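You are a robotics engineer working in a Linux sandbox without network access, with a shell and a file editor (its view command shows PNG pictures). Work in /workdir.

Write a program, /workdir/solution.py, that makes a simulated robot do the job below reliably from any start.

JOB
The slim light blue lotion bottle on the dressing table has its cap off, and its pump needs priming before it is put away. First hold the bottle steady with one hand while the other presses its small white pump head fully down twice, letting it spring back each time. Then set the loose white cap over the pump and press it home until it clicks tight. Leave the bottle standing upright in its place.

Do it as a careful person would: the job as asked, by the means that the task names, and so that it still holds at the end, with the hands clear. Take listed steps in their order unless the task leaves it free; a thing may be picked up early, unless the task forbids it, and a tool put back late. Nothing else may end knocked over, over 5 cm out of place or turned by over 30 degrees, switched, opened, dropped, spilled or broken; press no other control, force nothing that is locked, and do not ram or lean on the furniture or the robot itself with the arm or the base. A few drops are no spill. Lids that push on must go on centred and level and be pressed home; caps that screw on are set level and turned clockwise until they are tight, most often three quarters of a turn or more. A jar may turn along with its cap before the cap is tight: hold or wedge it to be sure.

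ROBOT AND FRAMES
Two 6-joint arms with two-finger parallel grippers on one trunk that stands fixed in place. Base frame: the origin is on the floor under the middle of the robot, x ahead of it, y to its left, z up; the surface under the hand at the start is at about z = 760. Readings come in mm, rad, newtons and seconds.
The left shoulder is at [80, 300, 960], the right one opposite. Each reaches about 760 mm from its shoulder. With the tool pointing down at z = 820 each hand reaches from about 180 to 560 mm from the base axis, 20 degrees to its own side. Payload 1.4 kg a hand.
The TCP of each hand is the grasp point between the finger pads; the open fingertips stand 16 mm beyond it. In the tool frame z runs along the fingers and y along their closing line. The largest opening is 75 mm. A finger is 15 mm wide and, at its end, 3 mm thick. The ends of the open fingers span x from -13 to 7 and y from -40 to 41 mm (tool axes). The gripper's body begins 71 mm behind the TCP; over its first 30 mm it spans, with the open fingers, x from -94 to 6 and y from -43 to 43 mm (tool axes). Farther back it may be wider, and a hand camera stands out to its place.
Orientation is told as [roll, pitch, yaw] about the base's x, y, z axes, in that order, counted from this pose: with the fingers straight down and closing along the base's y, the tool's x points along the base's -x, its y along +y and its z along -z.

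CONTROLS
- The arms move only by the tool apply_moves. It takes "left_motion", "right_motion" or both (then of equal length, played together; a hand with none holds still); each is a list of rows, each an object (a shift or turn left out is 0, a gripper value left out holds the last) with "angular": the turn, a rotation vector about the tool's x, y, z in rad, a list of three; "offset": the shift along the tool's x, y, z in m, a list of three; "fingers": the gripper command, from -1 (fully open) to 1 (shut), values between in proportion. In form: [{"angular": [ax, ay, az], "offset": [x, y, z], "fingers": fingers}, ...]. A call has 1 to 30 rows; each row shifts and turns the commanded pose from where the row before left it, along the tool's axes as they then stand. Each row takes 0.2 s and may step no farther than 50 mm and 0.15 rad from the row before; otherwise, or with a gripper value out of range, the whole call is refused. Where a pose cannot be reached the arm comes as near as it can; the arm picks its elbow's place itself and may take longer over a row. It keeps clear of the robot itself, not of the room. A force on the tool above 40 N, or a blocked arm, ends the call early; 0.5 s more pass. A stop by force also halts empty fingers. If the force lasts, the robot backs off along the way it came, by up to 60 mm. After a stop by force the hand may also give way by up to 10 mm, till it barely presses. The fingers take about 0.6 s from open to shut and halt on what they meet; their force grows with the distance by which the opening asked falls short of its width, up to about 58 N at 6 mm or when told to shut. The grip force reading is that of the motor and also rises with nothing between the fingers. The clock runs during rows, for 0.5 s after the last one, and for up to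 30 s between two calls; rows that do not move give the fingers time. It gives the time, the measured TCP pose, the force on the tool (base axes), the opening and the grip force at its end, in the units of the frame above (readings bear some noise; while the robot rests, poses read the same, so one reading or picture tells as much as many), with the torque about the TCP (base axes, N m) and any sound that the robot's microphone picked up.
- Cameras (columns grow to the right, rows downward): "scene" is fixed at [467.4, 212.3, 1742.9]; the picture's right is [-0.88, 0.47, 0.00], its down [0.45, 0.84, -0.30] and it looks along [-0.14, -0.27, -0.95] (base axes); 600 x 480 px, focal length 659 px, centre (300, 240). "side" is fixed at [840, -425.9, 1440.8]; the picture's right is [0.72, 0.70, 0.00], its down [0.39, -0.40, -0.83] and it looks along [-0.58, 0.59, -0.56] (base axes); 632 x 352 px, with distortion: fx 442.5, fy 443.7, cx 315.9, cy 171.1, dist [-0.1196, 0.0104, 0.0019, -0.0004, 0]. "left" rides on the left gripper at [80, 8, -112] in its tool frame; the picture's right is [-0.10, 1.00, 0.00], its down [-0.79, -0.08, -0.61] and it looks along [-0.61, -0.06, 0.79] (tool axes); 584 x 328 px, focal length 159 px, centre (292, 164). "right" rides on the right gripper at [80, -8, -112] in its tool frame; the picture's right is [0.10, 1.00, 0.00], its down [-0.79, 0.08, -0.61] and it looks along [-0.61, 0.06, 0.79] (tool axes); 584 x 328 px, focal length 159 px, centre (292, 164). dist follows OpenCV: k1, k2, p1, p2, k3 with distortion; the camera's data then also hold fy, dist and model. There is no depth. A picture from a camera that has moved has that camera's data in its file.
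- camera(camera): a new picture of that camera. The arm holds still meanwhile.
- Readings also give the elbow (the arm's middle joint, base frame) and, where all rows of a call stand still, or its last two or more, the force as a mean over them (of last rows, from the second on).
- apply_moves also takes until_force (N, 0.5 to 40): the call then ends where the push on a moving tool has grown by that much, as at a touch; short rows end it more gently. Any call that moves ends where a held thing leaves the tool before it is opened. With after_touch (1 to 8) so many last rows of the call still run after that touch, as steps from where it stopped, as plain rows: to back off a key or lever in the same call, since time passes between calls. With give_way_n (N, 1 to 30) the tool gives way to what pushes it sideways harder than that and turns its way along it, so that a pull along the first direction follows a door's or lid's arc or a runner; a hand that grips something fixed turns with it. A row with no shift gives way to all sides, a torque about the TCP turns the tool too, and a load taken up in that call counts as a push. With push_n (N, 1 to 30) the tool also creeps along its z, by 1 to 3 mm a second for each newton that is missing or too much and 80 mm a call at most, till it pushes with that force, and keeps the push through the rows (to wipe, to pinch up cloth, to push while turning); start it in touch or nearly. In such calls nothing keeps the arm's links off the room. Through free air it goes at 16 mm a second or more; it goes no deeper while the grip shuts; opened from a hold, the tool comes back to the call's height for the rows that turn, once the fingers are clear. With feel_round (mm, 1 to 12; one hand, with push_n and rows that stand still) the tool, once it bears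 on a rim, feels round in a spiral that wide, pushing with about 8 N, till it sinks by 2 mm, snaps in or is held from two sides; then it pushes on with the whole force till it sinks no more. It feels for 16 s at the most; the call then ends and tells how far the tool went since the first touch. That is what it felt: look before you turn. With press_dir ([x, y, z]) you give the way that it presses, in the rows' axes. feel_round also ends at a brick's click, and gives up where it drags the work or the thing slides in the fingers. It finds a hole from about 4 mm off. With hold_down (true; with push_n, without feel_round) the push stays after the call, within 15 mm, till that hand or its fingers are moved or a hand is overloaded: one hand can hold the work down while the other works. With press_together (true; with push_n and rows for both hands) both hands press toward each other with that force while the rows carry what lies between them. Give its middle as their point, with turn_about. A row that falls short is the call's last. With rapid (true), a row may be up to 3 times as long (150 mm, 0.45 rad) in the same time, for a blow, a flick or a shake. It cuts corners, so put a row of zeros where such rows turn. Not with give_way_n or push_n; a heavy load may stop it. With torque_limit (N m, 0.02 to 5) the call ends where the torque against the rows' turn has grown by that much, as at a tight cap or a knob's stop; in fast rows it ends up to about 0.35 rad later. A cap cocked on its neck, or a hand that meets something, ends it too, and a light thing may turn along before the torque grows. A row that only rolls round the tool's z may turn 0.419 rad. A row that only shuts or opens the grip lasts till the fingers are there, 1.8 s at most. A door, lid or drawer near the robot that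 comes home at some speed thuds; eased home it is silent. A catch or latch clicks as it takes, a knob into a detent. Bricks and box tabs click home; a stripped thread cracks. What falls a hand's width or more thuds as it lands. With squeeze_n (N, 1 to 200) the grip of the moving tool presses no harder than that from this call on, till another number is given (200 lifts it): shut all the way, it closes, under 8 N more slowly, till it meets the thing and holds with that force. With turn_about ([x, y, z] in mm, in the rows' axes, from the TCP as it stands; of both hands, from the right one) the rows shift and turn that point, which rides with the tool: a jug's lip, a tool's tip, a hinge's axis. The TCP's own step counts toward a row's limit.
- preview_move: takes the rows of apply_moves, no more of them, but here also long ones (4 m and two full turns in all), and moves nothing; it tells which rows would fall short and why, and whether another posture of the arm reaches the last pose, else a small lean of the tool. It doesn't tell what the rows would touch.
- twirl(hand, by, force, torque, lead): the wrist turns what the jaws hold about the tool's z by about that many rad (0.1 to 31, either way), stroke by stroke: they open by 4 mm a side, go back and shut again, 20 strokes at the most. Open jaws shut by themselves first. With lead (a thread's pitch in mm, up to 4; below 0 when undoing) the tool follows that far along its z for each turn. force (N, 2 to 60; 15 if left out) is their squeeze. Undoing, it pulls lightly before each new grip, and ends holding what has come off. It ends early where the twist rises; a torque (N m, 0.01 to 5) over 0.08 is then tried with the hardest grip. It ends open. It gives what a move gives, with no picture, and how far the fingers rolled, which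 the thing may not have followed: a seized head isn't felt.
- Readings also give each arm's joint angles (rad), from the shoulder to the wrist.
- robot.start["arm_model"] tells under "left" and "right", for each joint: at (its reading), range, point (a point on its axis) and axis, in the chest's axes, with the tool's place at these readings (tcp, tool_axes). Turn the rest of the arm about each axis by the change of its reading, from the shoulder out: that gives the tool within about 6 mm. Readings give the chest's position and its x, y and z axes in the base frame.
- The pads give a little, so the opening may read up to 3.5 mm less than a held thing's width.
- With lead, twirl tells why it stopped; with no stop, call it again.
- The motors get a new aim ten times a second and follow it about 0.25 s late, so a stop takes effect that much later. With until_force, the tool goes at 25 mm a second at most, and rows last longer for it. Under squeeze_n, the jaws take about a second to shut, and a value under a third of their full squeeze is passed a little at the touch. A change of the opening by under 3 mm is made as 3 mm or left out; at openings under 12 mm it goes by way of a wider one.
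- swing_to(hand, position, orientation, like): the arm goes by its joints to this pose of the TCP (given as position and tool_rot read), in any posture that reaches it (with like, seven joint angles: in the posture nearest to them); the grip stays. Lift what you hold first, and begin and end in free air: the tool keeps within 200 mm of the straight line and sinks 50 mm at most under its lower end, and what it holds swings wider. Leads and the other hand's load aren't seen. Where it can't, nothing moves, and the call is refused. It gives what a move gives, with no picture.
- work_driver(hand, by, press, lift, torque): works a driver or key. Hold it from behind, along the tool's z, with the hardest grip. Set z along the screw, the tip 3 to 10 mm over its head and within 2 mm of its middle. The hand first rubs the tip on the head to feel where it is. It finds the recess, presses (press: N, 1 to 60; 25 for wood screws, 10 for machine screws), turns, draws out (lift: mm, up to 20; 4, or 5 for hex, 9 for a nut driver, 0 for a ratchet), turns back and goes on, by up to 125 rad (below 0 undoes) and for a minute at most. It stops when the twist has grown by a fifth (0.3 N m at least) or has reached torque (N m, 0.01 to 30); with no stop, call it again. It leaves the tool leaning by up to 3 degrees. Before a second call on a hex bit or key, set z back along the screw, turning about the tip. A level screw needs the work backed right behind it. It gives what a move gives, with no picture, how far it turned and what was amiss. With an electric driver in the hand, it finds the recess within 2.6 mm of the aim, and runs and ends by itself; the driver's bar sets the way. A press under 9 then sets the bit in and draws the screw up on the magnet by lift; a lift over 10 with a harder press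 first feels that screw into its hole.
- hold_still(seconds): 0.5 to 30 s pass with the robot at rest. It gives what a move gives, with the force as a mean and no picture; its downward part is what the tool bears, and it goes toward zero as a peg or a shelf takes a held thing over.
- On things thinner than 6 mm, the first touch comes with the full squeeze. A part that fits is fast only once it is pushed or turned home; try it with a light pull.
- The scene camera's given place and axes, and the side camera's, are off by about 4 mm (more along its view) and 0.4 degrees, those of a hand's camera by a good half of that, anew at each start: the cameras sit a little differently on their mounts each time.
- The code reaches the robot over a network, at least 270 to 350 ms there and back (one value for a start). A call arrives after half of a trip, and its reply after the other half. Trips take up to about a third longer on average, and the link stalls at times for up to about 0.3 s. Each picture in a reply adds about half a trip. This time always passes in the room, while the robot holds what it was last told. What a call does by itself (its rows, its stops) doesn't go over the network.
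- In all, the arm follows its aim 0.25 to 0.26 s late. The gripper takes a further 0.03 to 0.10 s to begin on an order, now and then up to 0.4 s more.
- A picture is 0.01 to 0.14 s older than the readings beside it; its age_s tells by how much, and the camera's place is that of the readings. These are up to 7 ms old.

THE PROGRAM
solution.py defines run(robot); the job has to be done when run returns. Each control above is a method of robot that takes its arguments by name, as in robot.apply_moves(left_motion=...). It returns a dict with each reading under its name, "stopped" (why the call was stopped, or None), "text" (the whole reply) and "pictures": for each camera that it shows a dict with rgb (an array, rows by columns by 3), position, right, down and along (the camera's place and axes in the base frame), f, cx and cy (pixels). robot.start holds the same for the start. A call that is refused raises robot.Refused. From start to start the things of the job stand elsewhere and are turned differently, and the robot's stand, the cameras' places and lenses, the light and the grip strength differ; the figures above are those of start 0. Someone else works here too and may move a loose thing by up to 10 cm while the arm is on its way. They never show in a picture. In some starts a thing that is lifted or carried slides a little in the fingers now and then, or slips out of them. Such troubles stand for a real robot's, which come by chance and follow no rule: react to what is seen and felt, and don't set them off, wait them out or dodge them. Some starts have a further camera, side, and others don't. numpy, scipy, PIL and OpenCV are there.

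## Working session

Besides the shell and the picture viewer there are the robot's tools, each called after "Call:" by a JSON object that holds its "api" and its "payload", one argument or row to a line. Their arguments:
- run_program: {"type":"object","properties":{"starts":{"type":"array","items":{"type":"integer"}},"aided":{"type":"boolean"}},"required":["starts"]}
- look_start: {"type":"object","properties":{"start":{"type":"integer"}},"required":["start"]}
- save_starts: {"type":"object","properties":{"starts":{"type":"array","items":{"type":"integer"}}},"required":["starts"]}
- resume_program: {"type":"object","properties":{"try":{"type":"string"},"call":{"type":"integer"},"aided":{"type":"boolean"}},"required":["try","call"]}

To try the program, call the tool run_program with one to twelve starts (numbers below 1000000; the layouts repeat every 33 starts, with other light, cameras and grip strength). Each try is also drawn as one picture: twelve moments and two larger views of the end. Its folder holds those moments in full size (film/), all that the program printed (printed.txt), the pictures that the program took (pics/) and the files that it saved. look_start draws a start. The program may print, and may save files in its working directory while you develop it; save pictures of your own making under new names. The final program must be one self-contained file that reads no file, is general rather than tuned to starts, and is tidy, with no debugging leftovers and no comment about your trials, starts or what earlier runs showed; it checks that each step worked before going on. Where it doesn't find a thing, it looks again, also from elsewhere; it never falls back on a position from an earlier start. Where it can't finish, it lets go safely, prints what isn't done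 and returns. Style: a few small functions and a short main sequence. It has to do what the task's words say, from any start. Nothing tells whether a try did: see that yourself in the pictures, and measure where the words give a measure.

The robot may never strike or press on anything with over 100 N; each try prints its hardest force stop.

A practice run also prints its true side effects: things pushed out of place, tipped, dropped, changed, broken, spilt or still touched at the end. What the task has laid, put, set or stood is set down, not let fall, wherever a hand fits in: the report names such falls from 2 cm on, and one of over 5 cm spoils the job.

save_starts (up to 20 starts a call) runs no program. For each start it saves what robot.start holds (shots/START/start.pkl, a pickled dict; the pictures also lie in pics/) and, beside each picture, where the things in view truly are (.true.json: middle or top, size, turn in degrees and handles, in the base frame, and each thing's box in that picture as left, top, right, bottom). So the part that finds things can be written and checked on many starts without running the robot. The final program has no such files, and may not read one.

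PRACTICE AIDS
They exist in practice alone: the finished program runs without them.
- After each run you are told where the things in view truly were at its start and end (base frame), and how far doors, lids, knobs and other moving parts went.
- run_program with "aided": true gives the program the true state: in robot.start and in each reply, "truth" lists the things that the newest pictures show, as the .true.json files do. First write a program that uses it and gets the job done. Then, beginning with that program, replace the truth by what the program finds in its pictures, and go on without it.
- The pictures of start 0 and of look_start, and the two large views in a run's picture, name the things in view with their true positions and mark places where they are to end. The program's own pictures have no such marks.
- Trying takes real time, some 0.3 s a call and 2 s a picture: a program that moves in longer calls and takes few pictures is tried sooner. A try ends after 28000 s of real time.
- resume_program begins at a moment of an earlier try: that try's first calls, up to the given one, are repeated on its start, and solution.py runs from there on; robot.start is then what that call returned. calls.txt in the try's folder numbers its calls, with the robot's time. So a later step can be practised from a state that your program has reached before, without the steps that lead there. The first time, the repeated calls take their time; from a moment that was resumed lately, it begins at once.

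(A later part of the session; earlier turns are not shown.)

```bash
cd /workdir; cat mk.sh; wc -l src/*.py; cat src/a_head.py; cat src/b_vision.py
```

```text
#!/bin/bash
# usage: mk.sh files... (after head, vision, arm)
cd /workdir; cat src/a_head.py dev/dbg.py src/b_vision.py src/c_arm.py "$@" > solution.py; python3 -c "import ast;ast.parse(open('solution.py').read())"
   43 src/a_head.py
  221 src/b_vision.py
  127 src/c_arm.py
  128 src/d_plan.py
  336 src/e_job.py
   39 src/x_hook.py
  894 total
"""Prime the pump of the lotion bottle twice, then put its cap on.

Lengths are in mm, forces in N, angles in rad unless named otherwise.
"""
from collections import namedtuple

import cv2
import numpy as np
from scipy import ndimage
from scipy.spatial.transform import Rotation

UP = np.array([0.0, 0.0, 1.0])
TABLE_Z = 760.0


class Trouble(Exception):
    """A step did not work."""


def unit(v):
    return v / np.linalg.norm(v, axis=-1, keepdims=True)


def turn(rotvec):
    return cv2.Rodrigues(np.asarray(rotvec, float))[0]


def rotvec(matrix):
    return Rotation.from_matrix(matrix).as_rotvec()


def heading(azimuth):
    return np.array([np.cos(azimuth), np.sin(azimuth), 0.0])


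def grid(*axes):
    return np.stack(np.meshgrid(*axes, indexing="ij"), -1).reshape(-1, len(axes))


def span(half, step):
    return np.arange(-(half // step), half // step + 1) * step


# ---------------------------------------------------------------- seeing

# A round thing is told by its lines (kind, radius, height, second height or edge rounding,
# 1 if it borders the blue body) and by the solids that hide them (radius, from, to).
Shape = namedtuple("Shape", "middle lines solids")
BOTTLE = Shape(70, [
    ("side", 16.6, 5, 100, 1), ("foot", 16.6, 0, 3.5, 1), ("top", 16.6, 107, 4, 1),
    ("front", 10.6, 107.2, 0, 1), ("side", 10.6, 109, 115, 0),
    ("ring", 16.6, 83.8, 0, 0), ("ring", 16.6, 80, 0, 0), ("ring", 16.6, 15.4, 0, 0),
], [(15.8, 2, 105.5), (10, 105, 116.5), (6.8, 116, 132)])
CAP = Shape(15, [
    ("side", 12.5, 2, 28, 0), ("foot", 12.5, 0, 0, 0), ("top", 12.5, 30, 1, 0), ("brim", 12.3, 29.8, 0, 0),
], [(11.5, 1, 29)])
HEAD_RADIUS, HEAD_TOP, STROKE = 7.5, 133, 4
COLLAR_TOP, CAP_LOOSE, CAP_HEIGHT = 114.5, 108, 30
Fit = namedtuple("Fit", "foot axis support")


class View:
    """A picture as brightness and blueness, with the pose of its camera."""

    def __init__(self, picture, shift=0):
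        self.picture = dict(picture, position=np.add(picture["position"], shift))  #D
        self.eye = np.add(picture["position"], shift)
        self.axes = np.array([picture["right"], picture["down"], picture["along"]], float)
        self.f = picture["f"]
        self.centre = np.array([picture["cx"], picture["cy"]]) - 0.5
        log = np.log(picture["rgb"].astype(np.float32) + 15)
        self.light = log.mean(2)
        self.linear = np.exp(2 * self.light)
        over_red, over_green = (tint - np.median(tint) for tint in (log[..., 2] - log[..., i] for i in (0, 1)))
        self.blue = np.minimum(over_red, 3 * over_green + 0.05)

    def project(self, points):
        local = (points - self.eye) @ self.axes.T
        return local[..., :2] / np.maximum(local[..., 2:], 1) * self.f + self.centre

    def shows(self, pixels):
        return ((pixels > 3) & (pixels < np.array(self.light.shape[::-1]) - 4)).all(-1)


def sample(image, pixels):
    return ndimage.map_coordinates(image, [pixels[..., 1], pixels[..., 0]], order=1, mode="nearest")


def line_points(line, eye):
    """Points and outward normals of one line, in a frame whose x-z plane holds the eye."""
    kind, radius, z, extra, _ = line
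    if kind == "side":
        c = min(radius / eye[0], 0.5)
        where = grid([-1, 1], np.linspace(z, extra, int((extra - z) / 2) + 1))
        normals = np.c_[np.full(len(where), c), where[:, 0] * np.sqrt(1 - c * c), np.zeros(len(where))]
        return radius * normals + where[:, 1:] * UP, normals
    outward = -1 if kind == "foot" else 1
    behind = kind in ("top", "foot") and outward * (eye[2] - z) > 0
    angles = np.linspace(-1.3, 1.3, 4 * round(radius / 3.5)) + np.pi * behind
    radial = np.c_[np.cos(angles), np.sin(angles), 0 * angles]
    core = (radius - extra) * radial + (z - outward * extra) * UP
    normals = unit(np.cross(core - eye, np.cross(UP, radial)))
    normals *= np.sign(normals[:, 2:] * outward)
    return core + extra * normals, normals


def outline(view, shape, foot, axis):
    """The visible points of a shape's lines, their normals and the line that each belongs to."""
    height = (view.eye - foot) @ axis
    toward = view.eye - foot - height * axis
    eye = np.array([np.linalg.norm(toward), 0, height])
    frame = np.array([unit(toward), np.cross(axis, unit(toward)), axis])
    parts = [line_points(line, eye) for line in shape.lines]
    points, normals = (np.vstack(column) for column in zip(*parts))
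    owner = np.repeat(np.arange(len(parts)), [len(part[0]) for part in parts])
    rays = points + np.linspace(1, 45, 23)[:, None, None] * unit(eye - points)
    seen = np.ones(len(points), bool)
    for radius, low, high in shape.solids:
        inside = (np.hypot(rays[..., 0], rays[..., 1]) < radius) & (rays[..., 2] > low) & (rays[..., 2] < high)
        seen &= ~inside.any(0)
    return foot + points[seen] @ frame, normals[seen] @ frame, owner[seen]


def blue_contrast(view, points, normals, owner, shifts):
    """For each shift, how much bluer it is within the bottle's outline than around it."""
    colour = np.array([line[4] for line in BOTTLE.lines])[owner]
    blue = cv2.GaussianBlur(np.clip(view.blue, 0, 0.22), (0, 0), 0.7)
    score = np.zeros(len(shifts))
    for pick, weight in (((owner == 0) & (np.arange(len(owner)) % 4 == 0), 0.6), ((owner > 0) & (colour != 0), 0.4)):
        step = 3.5 * normals[pick]
        inner, outer = (view.project(shifts[:, None] + points[pick] + s * step) for s in (-1, 1))
        valid = view.shows(inner) & view.shows(outer)
        gain = (sample(blue, inner) - sample(blue, outer)) * valid
        score += weight * gain.sum(1) / np.maximum(valid.sum(1), 0.5 * pick.sum() + 1)
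    return score / 0.22


def edge_contrast(view, points, normals, owner, shifts):
    """For each shift, how well edges run along the outline, with nothing but plain shades beside it."""
    light = cv2.GaussianBlur(view.light, (0, 0), 0.8)
    dx, dy = (cv2.Sobel(light, cv2.CV_32F, *order, scale=1 / 8) for order in ((1, 0), (0, 1)))
    damp = np.hypot(dx, dy) + 0.012
    across = unit(normals @ view.axes[:2].T)
    pixels = view.project(shifts[:, None] + points)
    dx, dy = sample(dx / damp, pixels), sample(dy / damp, pixels)
    along = np.abs(dx * across[:, 1] - dy * across[:, 0])
    return ((np.abs(dx * across[:, 0] + dy * across[:, 1]) - along) * view.shows(pixels)).mean(1)


def find_edges(view, pixels, across, is_ring, reach):
    """How far from each pixel the nearest strong edge (or thin bright ring) lies, and how clear it is."""
    steps = np.arange(-reach - 1, reach + 1.01, 0.25)
    probes = (pixels[:, None, None] + steps[:, None, None] * across[:, None, None]
              + np.array([[-1], [0], [1]]) * (across[:, ::-1] * [1, -1])[:, None, None])
    light, blue = sample(view.linear, probes).mean(2), sample(view.blue, probes).mean(2)
    light = (light / light.mean(1, keepdims=True) - 1) / 2

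    def slope(profile, order):
        return ndimage.gaussian_filter1d(profile, 2.4, order=order, mode="nearest") * 4 ** order

    strength = np.where(is_ring[:, None], np.maximum(-slope(light, 2), 0),
                        np.hypot(slope(light, 1), 1.5 * slope(blue, 1)))
    before, here, after, steps = strength[:, :-2], strength[:, 1:-1], strength[:, 2:], steps[1:-1]
    peaks = (here >= before) & (here > after) & (np.abs(steps) <= reach)
    best = np.arange(len(pixels)), (peaks * np.sqrt(here) * np.exp(-0.5 * (steps / reach) ** 2)).argmax(1)
    bend = np.minimum(before[best] - 2 * here[best] + after[best], -1e-9)
    offset = steps[best[1]] + np.clip(0.125 * (before[best] - after[best]) / bend, -0.25, 0.25)
    return offset, peaks[best] * here[best] / (here[best] + 0.02)


def refine(view, shape, foot, axis, lean_doubt, fixed):
    """Fit the place and the lean of a round thing to the edges near its outline, but not along fixed."""
    prior_axis, stiffness = axis, np.diag(np.r_[[1 / 30] * 3, [1 / lean_doubt] * 2]) ** 2
    stiffness[:3, :3] += 100 * np.outer(fixed, fixed)
    rings = np.array([line[0] == "ring" for line in shape.lines])
    for reach in (3, 2, 1.5, 1.5, 1.2):
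        points, normals, owner = outline(view, shape, foot, axis)
        pixels, across = view.project(points), unit(normals @ view.axes[:2].T)
        offset, weight = find_edges(view, pixels, across, rings[owner], reach)
        shown = view.shows(pixels)
        middle = foot + shape.middle * axis
        leans = unit(np.cross(axis, [[1, 0, 0], [0, 1, 0]]))
        motions = [*np.eye(3), *(np.cross(lean, points - middle) for lean in leans)]
        slopes = np.stack([((view.project(points + 1e-3 * m) - pixels) * across).sum(1) * 1e3 for m in motions], 1)
        prior, change = np.r_[0, 0, 0, leans @ np.cross(axis, prior_axis)], np.zeros(5)
        for _ in range(8):
            trust = shown * weight / (1 + ((offset - slopes @ change) / max(0.3, reach / 4)) ** 2) / 0.6 ** 2
            change = np.linalg.solve(slopes.T @ (trust[:, None] * slopes) + stiffness,
                                     slopes.T @ (trust * offset) + stiffness @ prior)
        axis = turn(change[3:] @ leans) @ axis
        foot = middle + change[:3] - shape.middle * axis
    agree = shown & (np.abs(offset - slopes @ change) < 0.5) & (weight > 0.3)
    return Fit(foot, axis, agree.sum() / max(shown.sum(), len(shown) / 2))


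def find(view, shape, guess, doubt, lean_doubt, ranging=True):
    """Find a thing within doubt mm of a guess in a hand's picture; None if it is not there.

    Without ranging the guess's distance is kept, which is safer for a thing that is partly hidden.
    """
    ray = unit(guess.foot + shape.middle * guess.axis - view.eye)
    side = unit(np.cross(ray, guess.axis))
    frame = np.array([side, np.cross(side, ray), ray * ranging])
    contrast, steps = (blue_contrast, (2.5, 4, 10)) if shape is BOTTLE else (edge_contrast, (1.2, 1.2, 8))
    shifts = grid(*(span(doubt, step) for step in steps)) @ frame
    found = []
    for roll in span(2 * lean_doubt, 0.06):
        axis = turn(roll * ray) @ guess.axis
        foot = guess.foot + shape.middle * (guess.axis - axis)
        scores = contrast(view, *outline(view, shape, foot, axis), shifts)
        found.append((scores.max(), foot + shifts[scores.argmax()], axis))
    score, foot, axis = max(found, key=lambda item: item[0])
    starts = np.unique(foot + grid([0], [0, -3.5, 3.5], [0, -6, 6]) @ frame, axis=0)
    fit = max((refine(view, shape, start, axis, lean_doubt, ray - frame[2]) for start in starts), key=lambda fit: fit.support)
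    KEEP(picture=view.picture, shape='bottle' if shape is BOTTLE else 'cap', guess=tuple(guess), doubt=doubt, lean_doubt=lean_doubt, fit=tuple(fit), truth=view.truth, score=score)  #D
    DBG("find", "bottle" if shape is BOTTLE else "cap", round(score, 2), round(fit.support, 2), "moved", fit.foot - guess.foot, "->", fit.foot, np.degrees(fit.axis[:2]))  #D
    return fit if score > 0.25 and fit.support > 0.4 else None


def scan(view, shape, contrast, step):
    """The best places for an upright thing on the table, as (score, foot), best first."""
    shifts = grid(span(40, step), span(40, step), [0])
    tiles = grid(np.arange(320, 720, 80), span(320, 80), [TABLE_Z])
    scores = [contrast(view, *outline(view, shape, tile, UP), shifts) for tile in tiles]
    return sorted(((score.max(), tile + shifts[score.argmax()]) for score, tile in zip(scores, tiles)),
                  key=lambda item: -item[0])


def head_edges(view, bottle, heights):
    """How steeply the brightness changes at these heights, up the near side of the pump head."""
    toward = unit(np.cross(np.cross(bottle.axis, view.eye - bottle.foot), bottle.axis))
    arc = np.array([turn(angle * bottle.axis) @ toward for angle in span(0.6, 0.15)]) * HEAD_RADIUS
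    light = sample(view.light, view.project(bottle.foot + arc + heights[:, None, None] * bottle.axis)).mean(1)
    return np.gradient(ndimage.gaussian_filter1d(light, 2, mode="nearest"), heights)


def find_fingertip(view, expected, axis):
    """How far from its expected place the other hand's dark fingertip appears; None if it doesn't."""
    plane = np.array([unit(np.cross(axis, view.eye - expected)), axis])
    places = grid(span(9, 0.5), span(7, 0.5))

    def shade(offsets):
        return sample(view.light, view.project(expected + (places + np.array(offsets)[:, None]) @ plane)).mean(0)

    beside = np.array([(3, 0), (4.5, 1.5), (6, 3)])
    around = np.min([shade(beside), shade(beside * [-1, 1]), shade([(0, -2), (-1.5, -1.5), (1.5, -1.5)])], axis=0)
    score = around - shade([(0, 2.5), (0, 4), (-1, 5), (1, 5)]) - 0.02 * np.linalg.norm(places, axis=1)
    DBG("TIP", places[score.argmax()], round(score.max(), 2))  #D
    return places[score.argmax()] @ plane if score.max() > 0.3 else None


def mount_error(view, pose):
    """How far a hand's camera truly sits from its given place (tool axes), told by the open fingertips."""
    tips = pose.p + np.array([[5.4, -39.5, 14.7], [5.4, 39.5, 14.7]]) @ pose.R.T
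    around, offsets = grid(span(10, 0.25), span(10, 0.25)), []
    for pixel in view.project(tips):
        shade = np.exp(sample(view.light, pixel + around))
        finger = around[shade < np.percentile(shade, [4, 70]).mean()]
        end = np.percentile(finger[:, 1], 1)
        offsets += [finger[finger[:, 1] < end + 3, 0].mean(), end]
    slopes = np.stack([(view.project(tips - axis) - view.project(tips)).ravel() for axis in pose.R.T], 1)
    return np.clip(np.linalg.lstsq(slopes, offsets, rcond=None)[0], -7, 7)
```

```bash
cd /workdir; cat src/c_arm.py; cat src/d_plan.py
```

```text
# ---------------------------------------------------------------- moving

Pose = namedtuple("Pose", "p R")
FINGERS_DOWN = np.diag([-1.0, 1.0, -1.0])
JOINTS = [0, 1, 3, 4, 5, 6]
STIFFNESS = np.array([80, 80, 80, 10, 10, 10]) * 1e3    # N mm per rad
STICKING = np.array([2.5, 10, 5, 3, 2, 3]) * 1e-3       # how far a joint trails its command
GREATEST_LAG = 188                                      # an arm that trails it by much more counts as blocked


def twist(start, end):
    return np.r_[end.p - start.p, rotvec(end.R @ start.R.T)]


def moved(pose, by):
    return Pose(pose.p + by[:3], turn(by[3:]) @ pose.R)


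class Arm:
    """One arm: its kinematics, its commanded pose (aim) and its last readings."""

    def __init__(self, robot, side):
        self.robot, self.side, self.sign = robot, side, 1 if side == "left" else -1
        model, chest = robot.start["arm_model"][side], robot.start["chest position"]
        self.zero, self.limits, self.axes, self.points = (
            np.array(model[key], float)[JOINTS] for key in ("at", "range", "axis", "point"))
        self.points += chest
        self.flange = Pose(np.add(model["tcp"], chest), np.transpose(model["tool_axes"]))
        self.read(robot.start)
        self.aim, self.sag, self.trail, self.snapped, self.mishaps = self.pose, np.zeros(6), [], False, 0
        self.mount = mount_error(View(robot.start["pictures"][side]), self.pose)
        DBG("mount", side, self.mount)  #D

    def read(self, reply):
        self.reply = reply  #D
        rotation = Rotation.from_euler("xyz", reply[self.side + "_tool_rot"]).as_matrix()
        self.pose = Pose(np.array(reply[self.side + "_position"], float), rotation @ FINGERS_DOWN)
        self.angles = np.array(reply[self.side + "_joint angles"])[JOINTS]
        self.force = np.array(reply[self.side + "_wrist_force"])
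        self.width = reply[self.side + "_width"]

    def chain(self, angles):
        """The tool's pose and Jacobian at these joint angles."""
        p, R, axes, points = np.zeros(3), np.eye(3), [], []
        for axis, point, angle in zip(self.axes, self.points, angles - self.zero):
            axes.append(R @ axis)
            points.append(R @ point + p)
            step = turn(axis * angle)
            p, R = p + R @ (point - step @ point), R @ step
        tool = Pose(R @ self.flange.p + p, R @ self.flange.R)
        return tool, np.hstack([np.cross(axes, tool.p - points), axes]).T

    def solve(self, goal):
        """Joint angles for a pose; None if it is out of reach."""
        angles = self.zero
        for _ in range(20):
            tool, jacobian = self.chain(angles)
            step = np.linalg.solve(jacobian, twist(tool, goal))
            if np.abs(step).max() < 1e-4:
                return angles
            angles = np.clip(angles + step / max(1, 2 * np.abs(step).max()), *self.limits.T)
        return None

    def reaches(self, goal, push=0):
        """Whether the arm can take a pose and push down there, with some reach to spare."""
        angles = self.solve(Pose(goal.p + 15 * unit(goal.p - self.points[1]), goal.R))
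        if angles is None:
            return False
        jacobian = self.chain(angles)[1]
        give = jacobian[2] / STIFFNESS
        pushing = angles - give * min(push, 1.1 * GREATEST_LAG / np.linalg.norm(jacobian[:3] @ give))
        return all((np.abs(each - self.limits.mean(1)) < np.ptp(self.limits, axis=1) / 2 - 0.08).all()
                   for each in (angles, pushing))

    def play(self, aim, pace=30, still=0, opening=None, **options):
        """Take the aim straight to a new one, by pace mm a row at most."""
        change = twist(self.aim, aim)
        count = int(max(np.linalg.norm(change[:3]), 250 * np.linalg.norm(change[3:])) // pace) + 1
        rows = []
        for k in range(count):
            axes = moved(self.aim, change * k / count).R
            rows.append({"offset": list(change[:3] @ axes / count / 1000), "angular": list(change[3:] @ axes / count)})
        rows += [{} for _ in range(still)]
        if opening is not None:
            rows[0]["fingers"] = 1 - opening / 37.5
        for first in range(0, len(rows), 30):
            reply = self.robot.apply_moves(**{self.side + "_motion": rows[first:first + 30]}, **options)
            self.read(reply)
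            if heard(reply): DBG("   TEXT", heard(reply))  #D
            self.snapped |= "snap" in reply["text"] or "click" in reply["text"]
            if reply["stopped"]:
                self.aim = self.pose
                raise Trouble(f"the {self.side} hand was {reply['stopped']}")
        self.aim = aim

    def go(self, goal, within=np.inf, pace=30, push=np.zeros(3), **options):
        """Move to a pose, leading each joint by its friction and by what it yields under the push."""
        angles = self.solve(goal)
        if angles is None:
            raise Trouble(f"the {self.side} hand cannot reach its place")
        tool, jacobian = self.chain(angles)
        sag, misses = self.sag, []
        for _ in range(4):
            way = np.linalg.solve(jacobian, twist(self.pose, goal))
            lead = self.sag + STICKING * np.clip(way / 0.002, -1, 1) + push @ jacobian[:3] / STIFFNESS
            self.play(moved(goal, twist(tool, self.chain(angles + lead)[0])), pace, **options)
            error = twist(self.pose, goal)
            DBG("go", self.side, goal.p, "err", error[:3], "F", self.force, "w", self.width, "t", self.reply["t"], "|", state(self.reply.get("truth", [])))  #D
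            if within < np.inf:
                self.sag = self.sag + 0.4 * np.clip(np.linalg.solve(jacobian, error), -0.01, 0.01)
            misses.append(np.linalg.norm(error[:3]))
            if misses[-1] < within:
                return
        if misses[-1] > 0.7 * misses[0]:    # something is in the way, so the error is no sag
            self.sag = sag

    def fingers(self, opening, squeeze=20):
        self.play(self.aim, still=5, opening=opening, squeeze_n=squeeze)
        DBG("fingers", self.side, opening, self.width)  #D

    def look(self):
        reply = self.robot.camera(camera=self.side)
        view = View(reply["pictures"][self.side], self.pose.R @ self.mount)
        view.truth = reply.get("truth")  #D
        return view


# ---------------------------------------------------------------- choosing postures

# A way leads a point of the tool (tip) to a thing along an azimuth, the hand leaning with the thing
# or not. Its stations tell the hand's outward tilt, the tip's height over the thing's foot, how far
# back the tip is, and how far from the last estimate the thing may appear there.
Way = namedtuple("Way", "arm azimuth tip stations leans", defaults=[True])
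Station = namedtuple("Station", "tilt height back doubt")
TCP, FINGER_END = np.zeros(3), np.array([5.5, 0, 15.0])
LOOKOUT = Station(np.radians(42), 190, 90, 40)
HARDEST_PUSH = 38
HOOK, SWEEP = np.radians(21), 10


def holding_way(arm, azimuth):
    tilt = np.radians(78)
    return Way(arm, azimuth, TCP, [LOOKOUT, Station(tilt, 112, 60, 20), Station(tilt, 90, 22, 10), Station(tilt, 86, 5, 5)])


def pressing_way(arm, azimuth, tilt, top):
    return Way(arm, azimuth, FINGER_END, [LOOKOUT, Station(tilt, top + 27, 35, 20), Station(tilt, top + 18, 0, 12)], False)


def picking_way(arm, azimuth, tilt):
    slope = np.sin(tilt)
    return Way(arm, azimuth, TCP, [Station(max(tilt, 0.6), 180, 140 * slope, 25), Station(tilt, 65, 55 * slope, 12),
                                   Station(tilt, 38, 12 * slope, 8), Station(tilt, 23, 0, 4)])


def capping_way(arm, azimuth, tilt, rim):
    return Way(arm, azimuth, rim, [Station(tilt, 175, 90, 40), Station(tilt, 155, 35, 15), Station(tilt, 141, 0, 5)])


def final_tilt(way):
    return way.stations[-1].tilt


def attitude(azimuth, tilt):
    return turn(azimuth * UP) @ turn([0, -tilt, 0]) @ FINGERS_DOWN


def stance(way, thing, station):
    lean = turn(np.cross(UP, thing.axis))
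    R = (lean if way.leans else np.eye(3)) @ attitude(way.azimuth, station.tilt)
    return Pose(thing.foot + lean @ (station.height * UP - station.back * heading(way.azimuth)) - R @ way.tip, R)


def hand_points():
    """Points on the partly open fingers, the gripper's body and the camera, in the tool's frame."""
    z, across, outward, side = grid(np.linspace(16, -50, 12), np.linspace(0, 1, 12), [0, 0.5, 1], [-1, 1]).T
    x = 8 + across * (np.interp(z, [-50, -32, 16], [-94, -50, -6]) - 8)
    y = side * (12 + outward * np.interp(z, [-50, 16], [37, 16]))
    return np.vstack([np.c_[x, y, z], grid(np.linspace(-90, 6, 9), span(45, 9), [-71]),
                      grid(np.arange(0, 101, 10), span(18, 18), [-120])])


def clearance(way, thing, shape, other):
    """How near the hand comes, on its way to a thing, to another one."""
    corners = np.array([(pose.p + hand_points() @ pose.R.T) for pose in (stance(way, thing, s) for s in way.stations)])
    points = corners[:-1] + np.linspace(0, 1, 6)[:, None, None, None] * np.diff(corners, axis=0) - other.foot
    return min(np.hypot(np.maximum(np.hypot(points[..., 0], points[..., 1]) - radius, 0),
                        np.maximum(points[..., 2] - top, 0)).min() for radius, _, top in shape.solids)


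def passable(way, thing, push=0, slack=0):
    """Whether the arm reaches all stations, and the last one even with a tilt that is less by slack."""
    last = way.stations[-1]
    return (way.arm.reaches(stance(way, thing, last._replace(tilt=last.tilt - slack)), push)
            and all(way.arm.reaches(stance(way, thing, station)) for station in way.stations))


def swerve(way, thing):
    """By how many degrees a way's azimuth differs from that of the straight arm."""
    x, y, _ = thing.foot - way.arm.points[0]
    return abs(np.degrees(way.azimuth - np.arctan2(y, x)))


def cheapest(options, cost, works, what):
    for option in sorted(options, key=cost):
        if works(option):
            return option
    raise Trouble(f"there is no way to reach {what}")


def plan_pressing(arms, bottle, top, cap):
    """Ways for the holding and the pressing hand, from sides far enough apart."""
    def cost(pair):
        return sum(swerve(way, bottle) ** 2 for way in pair) / 100 + np.degrees(final_tilt(pair[1])) + 15 * pair[1].arm.mishaps

    holding = [holding_way(arm, -arm.sign * np.radians(azimuth)) for arm in arms for azimuth in range(20, 101, 5)]
    holding = [way for way in holding if passable(way, bottle) and (not cap or clearance(way, bottle, CAP, cap) > 20)]
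    pairs = [(way, pressing_way(arm, way.azimuth - arm.sign * np.radians(apart), np.radians(tilt), top))
             for way in holding for arm in arms if arm is not way.arm for apart in (120, 135) for tilt in range(26, 67, 2)]
    return cheapest(pairs, cost, lambda pair: passable(pair[1], bottle, HARDEST_PUSH, slack=0.02), "the bottle with both hands")


def plan_capping(arm, tilt, rim, bottle):
    ways = [capping_way(arm, azimuth, tilt, rim) for azimuth in np.radians(span(100, 10))]
    return cheapest(ways, lambda way: swerve(way, bottle), lambda way: passable(way, bottle), "the pump")


def suits_capping(arm, tilt, bottle):
    """Whether a hand that has taken the cap with this tilt can bring it over the pump and see it there."""
    x, y, _ = bottle.foot - arm.points[0]
    return tilt > 0.4 and passable(capping_way(arm, np.arctan2(y, x), tilt, np.array([13, 0, 19])), bottle, slack=0.12)


def plan_picking(arms, bottle, cap):
    """A way to the cap that keeps clear of the bottle, if possible one that suits the capping."""
    def cost(way):
        room = clearance(way, cap, BOTTLE, bottle)
        return (abs(np.degrees(final_tilt(way)) - 40) + 0.2 * swerve(way, cap) + 4 * max(25 - room, 0)
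                + 100 * (not suits[way.arm, final_tilt(way)]) + 15 * way.arm.mishaps)

    def works(way):
        return (clearance(way, cap, BOTTLE, bottle) > 4 and passable(way, cap, slack=0.08)
                and way.arm.reaches(stance(way, bottle, LOOKOUT)))

    suits = {(arm, tilt): suits_capping(arm, tilt, bottle) for arm in arms for tilt in np.radians(range(-2, 51, 4))}
    ways = [picking_way(arm, azimuth, tilt) for arm, tilt in suits for azimuth in np.radians(span(130, 10))]
    return cheapest(ways, cost, works, "the cap")


def plan_clearing(way, bottle, cap):
    """A place near the cap, not toward the table's edge, that leaves the hand the most room beside the bottle."""
    spots = [cap._replace(foot=cap.foot + 55 * np.cross(cap.axis, np.cross(heading(azimuth), cap.axis)))
             for azimuth in np.radians(span(90, 30))]
    return cheapest(spots, lambda spot: -clearance(way, spot, BOTTLE, bottle),
                    lambda spot: way.arm.reaches(stance(way, spot, way.stations[-2])), "a free place for the cap")
```

```bash
cd /workdir; cat src/e_job.py; cat dev/dbg.py; cat dev/sum.py; cat dev/ed.py
```

```text
# ---------------------------------------------------------------- the job

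class Job:
    """What is known and what is done so far."""

    def __init__(self, robot):
        self.robot = robot
        self.arms = [Arm(robot, side) for side in ("left", "right")]
        self.worker = self.arms[0]          # the arm that presses, picks or caps
        self.bottle = self.cap = None       # where they were last seen from afar
        self.grip = self.taken = None       # the cap in the worker's tool frame, and how it was picked up
        self.strokes, self.cap_set = 0, False

    def cap_tight(self):
        return self.cap_set and any(arm.snapped for arm in self.arms)


def withdraw(arm):
    """Go back the way the hand came, then out of the scene camera's way."""
    while arm.trail:
        arm.go(arm.trail.pop(), pace=20)
    if arm.pose.p[2] < TABLE_Z + 170:
        arm.go(Pose(np.r_[arm.pose.p[:2], TABLE_Z + 185], arm.pose.R))
    rest = Pose(np.array([370, 350 * arm.sign, TABLE_Z + 210]), attitude(-0.3 * arm.sign, 0.6))
    if np.linalg.norm(rest.p - arm.pose.p) > 20:
        arm.go(rest)


def let_go(job):
    """Lift the working hand off, open the one that holds the bottle, and take both away."""
    for arm in sorted(job.arms, key=lambda arm: arm is not job.worker):
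        if arm is not job.worker and arm.trail:
            arm.fingers(75)
        withdraw(arm)


def overviews(job):
    """Pictures of the table: the scene camera's, then, as long as more are asked for, the hands'."""
    reply = job.robot.camera(camera="scene")
    KEEP(scene=reply["pictures"]["scene"], truth=reply.get("truth"))  #D
    DBG("truth", state(reply.get("truth", [])))  #D
    yield View(reply["pictures"]["scene"])
    for arm in job.arms:
        arm.go(Pose(np.array([400, 130 * arm.sign, TABLE_Z + 230]), attitude(-0.5 * arm.sign, 0.7)))
        view = arm.look()
        withdraw(arm)
        yield view


def spot_bottle(view, last):
    found = scan(view, BOTTLE, blue_contrast, 3)
    DBG("survey bottle", [(round(float(s), 2), f) for s, f in found[:2]])  #D
    score, foot = max(((score + 0.2 * bool(last and np.linalg.norm(foot - last.foot) < 20), foot) for score, foot in found),
                      key=lambda item: item[0])
    return Fit(foot, UP, score) if score > 0.38 else None


def spot_cap(view, bottle):
    covered = view.project(bottle.foot + np.arange(0, 140, 10)[:, None] * UP)
    for score, foot in scan(view, CAP, edge_contrast, 1.5):
        apart = np.linalg.norm(covered - view.project(foot + 20 * UP), axis=1).min()
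        if score > 0.55 and apart / view.f * np.linalg.norm(foot - view.eye) > 20:
            DBG("survey cap", round(score, 2), foot)  #D
            return Fit(foot, UP, score)
    return None


def survey(job, with_cap):
    """Find the bottle, and the cap on the table, in one picture."""
    for view in overviews(job):
        bottle = spot_bottle(view, job.bottle)
        cap = spot_cap(view, bottle) if bottle and with_cap else None
        if bottle and (cap or not with_cap):
            job.bottle, job.cap = bottle, cap
            return
    raise Trouble("the bottle or its cap is not to be seen")


def sight(view, shape, guess, doubt, ranging=True):
    lean_doubt = 0.015 + doubt / 900 if shape is BOTTLE else 0.002
    thing = find(view, shape, guess, doubt, lean_doubt, ranging)
    if thing is None:
        raise Trouble(f"the {'bottle' if shape is BOTTLE else 'cap'} is not where it was")
    return thing


def approach(way, shape, thing, stations):
    """Go from station to station, looking at the thing from each. Returns where the arm finds it."""
    for station in stations:
        for _ in range(2 if station.doubt < 6 else 1):
            goal = stance(way, thing, station)
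            if np.linalg.norm(goal.p - way.arm.pose.p) > 1.5:
                way.arm.go(goal, within=station.doubt / 4, pace=min(station.doubt + 5, 30))
                thing = sight(way.arm.look(), shape, thing, station.doubt)
        way.arm.trail.append(goal)
    return thing


def over(way, bottle, height):
    return stance(way, bottle, way.stations[-1]._replace(height=height))


def aim_fingertip(way, bottle, holder, held, top):
    """Centre the pressing fingertip over the bottle's top by the cameras of both hands."""
    for _ in range(5):
        way.arm.go(over(way, bottle, top + 12), within=1.5, pace=10)
        views = way.arm.look(), holder.look()
        bottle, held = sight(views[0], BOTTLE, bottle, 8, ranging=False), sight(views[1], BOTTLE, held, 5)
        tops = [fit.foot + top * fit.axis for fit in (bottle, held)]
        offset = way.arm.pose.p + way.arm.pose.R @ way.tip - tops[0]
        error = find_fingertip(views[1], tops[1] + offset, held.axis)
        DBG("AIM own", offset, "side", error)  #D
        if error is not None:
            own, other = (np.eye(3) - np.outer(ray, ray) for ray in (unit(p - v.eye) for p, v in zip(tops, views)))
            error = np.linalg.solve(own + other, other @ error)
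            bottle, offset = bottle._replace(foot=bottle.foot - error), offset + error
        DBG("AIM", offset)  #D
        if np.linalg.norm(np.cross(offset, bottle.axis)) < 3:
            return bottle
    raise Trouble("the fingertip does not settle over the bottle")


def take_hold(job, top):
    """Grip the bottle with one hand and bring the other one's fingertip over its top."""
    holding, pressing = plan_pressing(job.arms, job.bottle, top, job.cap)
    holder, job.worker = holding.arm, pressing.arm
    DBG("PLAN hold", holder.side, np.degrees(np.array([holding.azimuth, pressing.azimuth, pressing.stations[-1].tilt])))  #D
    holder.fingers(75)
    job.worker.fingers(0)
    free = approach(holding, BOTTLE, job.bottle, holding.stations[:2])
    bottle = approach(pressing, BOTTLE, job.bottle, pressing.stations)
    free = approach(holding, BOTTLE, free, holding.stations[2:])
    holder.fingers(0, squeeze=30)
    if not 28 < holder.width < 37:
        raise Trouble("the bottle is not in the hand")
    held = sight(holder.look(), BOTTLE, free, 8)
    shift = held.foot - free.foot + top * (held.axis - free.axis)
    DBG("SHIFT", shift)  #D
    bottle = bottle._replace(foot=bottle.foot + shift * [1, 1, 0])
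    return holder, held, pressing, aim_fingertip(pressing, bottle, holder, held, top)


def push_down(way, bottle, height, enough):
    """Press on the bottle's top with the fingertip, harder and harder till it is enough."""
    arm, touch, push = way.arm, over(way, bottle, height), 14
    arm.go(touch, pace=5)
    for _ in range(6):
        arm.go(touch, pace=10, push=-push * UP, still=2)
        lag = np.linalg.norm(arm.aim.p - arm.pose.p)
        DBG("PUSH", round(push), round(lag), arm.force, state(arm.reply.get("truth", [])))  #D
        more = min(33 - arm.force[2], push * (GREATEST_LAG / lag - 1), 12)
        if enough() or more < 1:
            return
        push += more


def prime(job):
    """Hold the bottle and work the pump, watching its head with the holding hand's camera."""
    survey(job, with_cap=True)
    holder, held, way, bottle = take_hold(job, HEAD_TOP)
    heights = np.arange(HEAD_TOP - 7, HEAD_TOP + 2, 0.25)

    def edges():
        view = holder.look()
        return head_edges(view, sight(view, BOTTLE, held, 5), heights)

    at_rest = edges()
    while job.strokes < 2:
        push_down(way, bottle, HEAD_TOP - STROKE / 2, lambda: way.arm.force[2] > 27)
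        pressed, force = edges(), way.arm.force[2]
        way.arm.go(over(way, bottle, HEAD_TOP + 10), within=2, pace=15)
        released, edge = edges(), pressed.argmin()
        DBG("STROKE", heights[edge], round(at_rest[edge], 2), round(pressed[edge], 2), round(released[edge], 2), force)  #D
        if force < 15 or pressed[edge] > min(at_rest[edge], 0) - 0.04 or heights[edge] > HEAD_TOP - STROKE / 2:
            raise Trouble("the pump head did not go down")
        if released[edge] < 0.7 * pressed[edge] + 0.3 * at_rest[edge]:
            raise Trouble("the pump head did not spring back")
        job.strokes += 1


def cap_in_hand(job, view):
    """Find the cap between the fingers anew, as it may have slid."""
    arm = job.worker
    if not 21 < arm.width < 28:
        job.grip = None
        raise Trouble("the cap is not in the hand")
    guess = Fit(arm.pose.p + arm.pose.R @ job.grip.foot, arm.pose.R @ job.grip.axis, 1)
    cap = find(view, CAP, guess, 8, 0.03) or guess
    job.grip = Fit((cap.foot - arm.pose.p) @ arm.pose.R, cap.axis @ arm.pose.R, cap.support)
    DBG("GRIP", job.grip.foot, np.degrees(grip_tilt(job.grip)).round(1), round(cap.support, 2))  #D
    return cap


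def grip_tilt(grip):
    return np.arctan2(-grip.axis[0], -grip.axis[2])


def cap_stance(way, thing, grip, height, back=0, tip=0):
    """The pose that puts the cap's rim at a height over a thing's foot, its near side tipped down."""
    return stance(way._replace(tip=grip.foot), thing, Station(grip_tilt(grip) + tip, height, back, 0))


def release_cap(job):
    job.worker.fingers(50)
    job.grip = None


def put_down(job, way, spot):
    """Stand the cap on the table."""
    way.arm.go(cap_stance(way, spot, job.grip, 10), within=2, pace=15)
    way.arm.go(cap_stance(way, spot, job.grip, -2), pace=4, push=-UP)
    release_cap(job)
    way.arm.trail = [stance(way, spot, station) for station in way.stations[:2]]


def pick_cap(job):
    """Take the cap up; where it stands too close to the bottle for a good grip, only move it aside."""
    survey(job, with_cap=True)
    way = plan_picking(job.arms, job.bottle, job.cap)
    arm = job.worker = way.arm
    DBG("PLAN pick", arm.side, np.degrees(np.array([way.azimuth, way.stations[-1].tilt])), round(clearance(way, job.cap, BOTTLE, job.bottle)))  #D
    arm.fingers(46)
    arm.go(stance(way, job.bottle, LOOKOUT))
    bottle = sight(arm.look(), BOTTLE, job.bottle, LOOKOUT.doubt)
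    offset = turn(np.cross(UP, bottle.axis)) @ (job.cap.foot - job.bottle.foot)
    cap = approach(way, CAP, bottle._replace(foot=bottle.foot + offset), way.stations[:2])
    for station in way.stations[2:]:
        arm.go(stance(way, cap, station), within=1.5, pace=10)
        sight(arm.look(), CAP, cap, station.doubt)
    arm.fingers(0)
    job.grip, job.taken = Fit((cap.foot - arm.pose.p) @ arm.pose.R, cap.axis @ arm.pose.R, 1), (way, cap)
    cap_in_hand(job, arm.look())
    if suits_capping(arm, final_tilt(way), job.bottle):
        arm.trail.clear()
        arm.go(cap_stance(way, cap, job.grip, 170))
        cap_in_hand(job, arm.look())
    else:
        arm.go(cap_stance(way, cap, job.grip, 12), pace=10)
        put_down(job, way, plan_clearing(way, bottle, cap))


def see_rim(job, way, bottle):
    """The bottle, the cap's rim in its frame (ahead, left, up), and how far the rim appears from its seat."""
    view = job.worker.look()
    cap, bottle = cap_in_hand(job, view), sight(view, BOTTLE, bottle, 8)
    gap = np.linalg.norm(np.cross(cap.foot - bottle.foot - CAP_LOOSE * bottle.axis, unit(cap.foot - view.eye)))
    return bottle, (cap.foot - bottle.foot) @ turn(np.cross(UP, bottle.axis)) @ turn(way.azimuth * UP), gap


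def line_up(job, way, bottle, height, back, within):
    """Bring the tipped cap's rim to a place by the bottle, as the hand's camera sees the two."""
    for _ in range(3):
        way.arm.go(cap_stance(way, bottle, job.grip, height, back, HOOK), within=within, pace=6)
        bottle, rim, _ = see_rim(job, way, bottle)
        DBG("ALIGN V", rim, rel(way.arm, way))  #D
        if np.linalg.norm((rim - [-back, 0, height]) * [0.4, 1, 1]) < within:
            break
    return bottle, rim


def hook_on(job, way, bottle, back):
    """Lower the tipped cap till only its near rim is below the collar's top, sweep it home and level it.

    Returns the bottle, and by how much farther back to begin the next time; None if the cap is on.
    """
    for height, within in ((HEAD_TOP + 8, 5), (COLLAR_TOP + 8, 3), (COLLAR_TOP + 1.6, 1.1)):
        bottle, rim = line_up(job, way, bottle, height, back, within)
    if rim[2] > COLLAR_TOP + 3.5:
        return bottle, 4
    for height, ahead, tip in ((COLLAR_TOP + 1, SWEEP, HOOK), (COLLAR_TOP - 3, SWEEP, HOOK),
                               (COLLAR_TOP - 4, SWEEP - 2, HOOK / 3), (CAP_LOOSE, SWEEP / 2, 0)):
        way.arm.go(cap_stance(way, bottle, job.grip, height, back - ahead, tip), pace=3)
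        DBG("HOOK", rel(way.arm, way))  #D
    bottle, rim, gap = see_rim(job, way, bottle)
    DBG("SEAT", rim, round(gap, 1), rel(way.arm, way).replace(' Bt', ' b', 1).replace(' Ct', ' Bt'))  #D
    return bottle, None if way.arm.snapped or gap < 3 else np.clip(rim[0], -3, 3)


def set_cap(job):
    """Put the cap over the pump and the collar, and let go of it once it is seen to sit there."""
    arm = job.worker
    way = plan_capping(arm, grip_tilt(job.grip), job.grip.foot, job.bottle)
    DBG("PLAN cap", np.degrees(np.array([way.azimuth, way.stations[-1].tilt])))  #D
    bottle = approach(way, BOTTLE, job.bottle, way.stations[:2])
    arm.trail.append(cap_stance(way, bottle, job.grip, HEAD_TOP + 20))
    back = SWEEP / 2
    for _ in range(4):
        bottle, change = hook_on(job, way, bottle, back)
        if change is None:
            release_cap(job)
            DBG("RELEASED", rel(arm, way))  #D
            job.cap_set = True
            return
        arm.go(Pose(arm.pose.p + 25 * bottle.axis, arm.pose.R), pace=6)
        back += change
    raise Trouble("the cap does not go over the collar")


def press_cap(job):
    """Hold the bottle and press the cap home."""
    survey(job, with_cap=False)
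    top = CAP_LOOSE + CAP_HEIGHT
    _, _, way, bottle = take_hold(job, top)
    push_down(way, bottle, top - 1, job.cap_tight)
    way.arm.go(over(way, bottle, top + 10), pace=15)
    if not job.cap_tight():
        raise Trouble("the cap did not click")


def next_step(job):
    if job.strokes < 2:
        prime(job)
    elif job.cap_set:
        press_cap(job)
    else:
        if job.grip:
            survey(job, with_cap=False)
        else:
            pick_cap(job)
        if job.grip:
            set_cap(job)


def run(robot):
    job = Job(robot)
    for _ in range(9):
        try:
            let_go(job)
            if job.cap_tight():
                break
            next_step(job)
        except (Trouble, robot.Refused) as trouble:
            print("Trouble:", trouble)
            job.worker.mishaps += 1
            DBG("TROUBLE", trouble)  #D
    DBG("END", job.strokes, job.cap_tight(), state(robot.camera(camera="scene").get("truth", [])))  #D
import pickle
np.set_printoptions(precision=1, suppress=True, linewidth=250)
def DBG(*a):
    with open('log.txt', 'a') as f: print(*a, file=f)
def KEEP(**k):
    with open('keep.pkl', 'ab') as f: pickle.dump(k, f)
def tr(r, n): return [t for t in r['truth'] if t['name'] == n][0]
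def state(truth):
    d = {t['name']: t for t in truth}; o = []
    for n, k in (('face lotion bottle', 'B'), ('face lotion bottle pump', 'P'), ('face lotion bottle cap', 'C')):
        if n in d: o.append(f"{k} {[round(x) for x in d[n]['centre']]} " + (f"now {d[n]['now']}" if 'now' in d[n] else f"tilt {d[n].get('tilt')}"))
    return ' | '.join(o)
def heard(reply):
    return [l for l in reply['text'].split('\n') if not l.startswith(('left', 'right', 'chest', 't:', 'stops so far'))]
def rel(arm, way):
    d = {t['name']: t for t in arm.reply.get('truth', [])}
    if not all(k in d for k in ('face lotion bottle pump', 'face lotion bottle cap')): return f"Fz {arm.force[2]:.0f}"
    P, C = d['face lotion bottle pump'], d['face lotion bottle cap']
    ax = -np.array(P['axis']); r = np.array(C['centre']) - P['centre']; lat = r - (r @ ax) * ax
    f, l = heading(way.azimuth), heading(way.azimuth + np.pi / 2)
    return f"T {lat @ f:.0f},{lat @ l:.0f},{r @ ax + 126.5 - 15:.1f} Bt {np.degrees(ax @ f):.1f},{np.degrees(ax @ l):.1f} Ct {C['tilt']} Fz {arm.force[2]:.0f}" + (f" now {P['now']}" if P['now'] else "")
# compact summary of logs: sum.py runprefix [-v]
import sys,glob,re,numpy as np
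for d in sorted(glob.glob('/workdir/runs/'+sys.argv[1]+'*')):
    o=[];last=None;drift=[];push=[];al=0
    try: L=open(d+'/log.txt').read().split('\n')
    except FileNotFoundError: print(d,'no log'); continue
    for l in L:
        l=re.sub(r' +',' ',l).replace('[ ','[').replace(' ]',']')
        m=re.search(r'B \[(\d+), (-?\d+), (-?\d+)\]',l)
        if m:
            p=np.array(list(map(int,m.groups())))
            if last is None: last=p
            if np.linalg.norm(p-last)>5: o.append(f"MOVED{(p-last).tolist()}".replace(' ',''));last=p
        if l.startswith('PLAN'): o.append('\n  '+l[5:].replace('.',''  if 'cap' not in l else '.'))
        elif l.startswith('AIM own'): o.append('aim'+('?' if 'None' in l else ''))
        elif l.startswith('AIM'): o[-1]+=f"{np.linalg.norm(list(map(float,l[5:-1].split()))[:2]):.0f}"
        elif l.startswith('PUSH'):
            f=re.match(r'PUSH \d+ \d+ \[\S+ \S+ (\S+)\]',l).group(1);n=re.search(r'now (\S+)',l);o.append(f"{float(f):.0f}N"+(f"/{abs(float(n.group(1))):.1f}" if n and float(n.group(1)) else ''))
        elif l.startswith('STROKE'): o.append('S'+l.split()[1]+';')
        elif l.startswith('ALIGN'): al+=1;A=l
        elif l.startswith('SEAT'): o.append(f"al{al} {re.sub(r' Bt.*','',A[6:])} -> {re.sub(r' Bt.*','',l[5:])};");al=0
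        elif l.startswith('TROUBLE'): o.append('!!'+l[8:]+'!!')
        elif 'TEXT' in l: o.append(l.strip()[5:60])
        elif l.startswith('END'): o.append('\n  '+l[:110])
    print(d.split('/')[-1],*o)
def sub(p,*pairs):
    p='/workdir/src/'+p;s=open(p).read()
    for a,b in pairs:
        assert s.count(a)==1,(p,a,s.count(a))
        s=s.replace(a,b)
    open(p,'w').write(s)
def redef(p,name,text):
    import re
    p='/workdir/src/'+p;s=open(p).read()
    m=re.search(r'^def '+name+r'\(.*?(?=\n\n\n|\Z)',s,re.S|re.M);assert m,name
    open(p,'w').write(s[:m.start()]+text.strip('\n')+('\n' if m.end()==len(s) else '')+s[m.end():])
```

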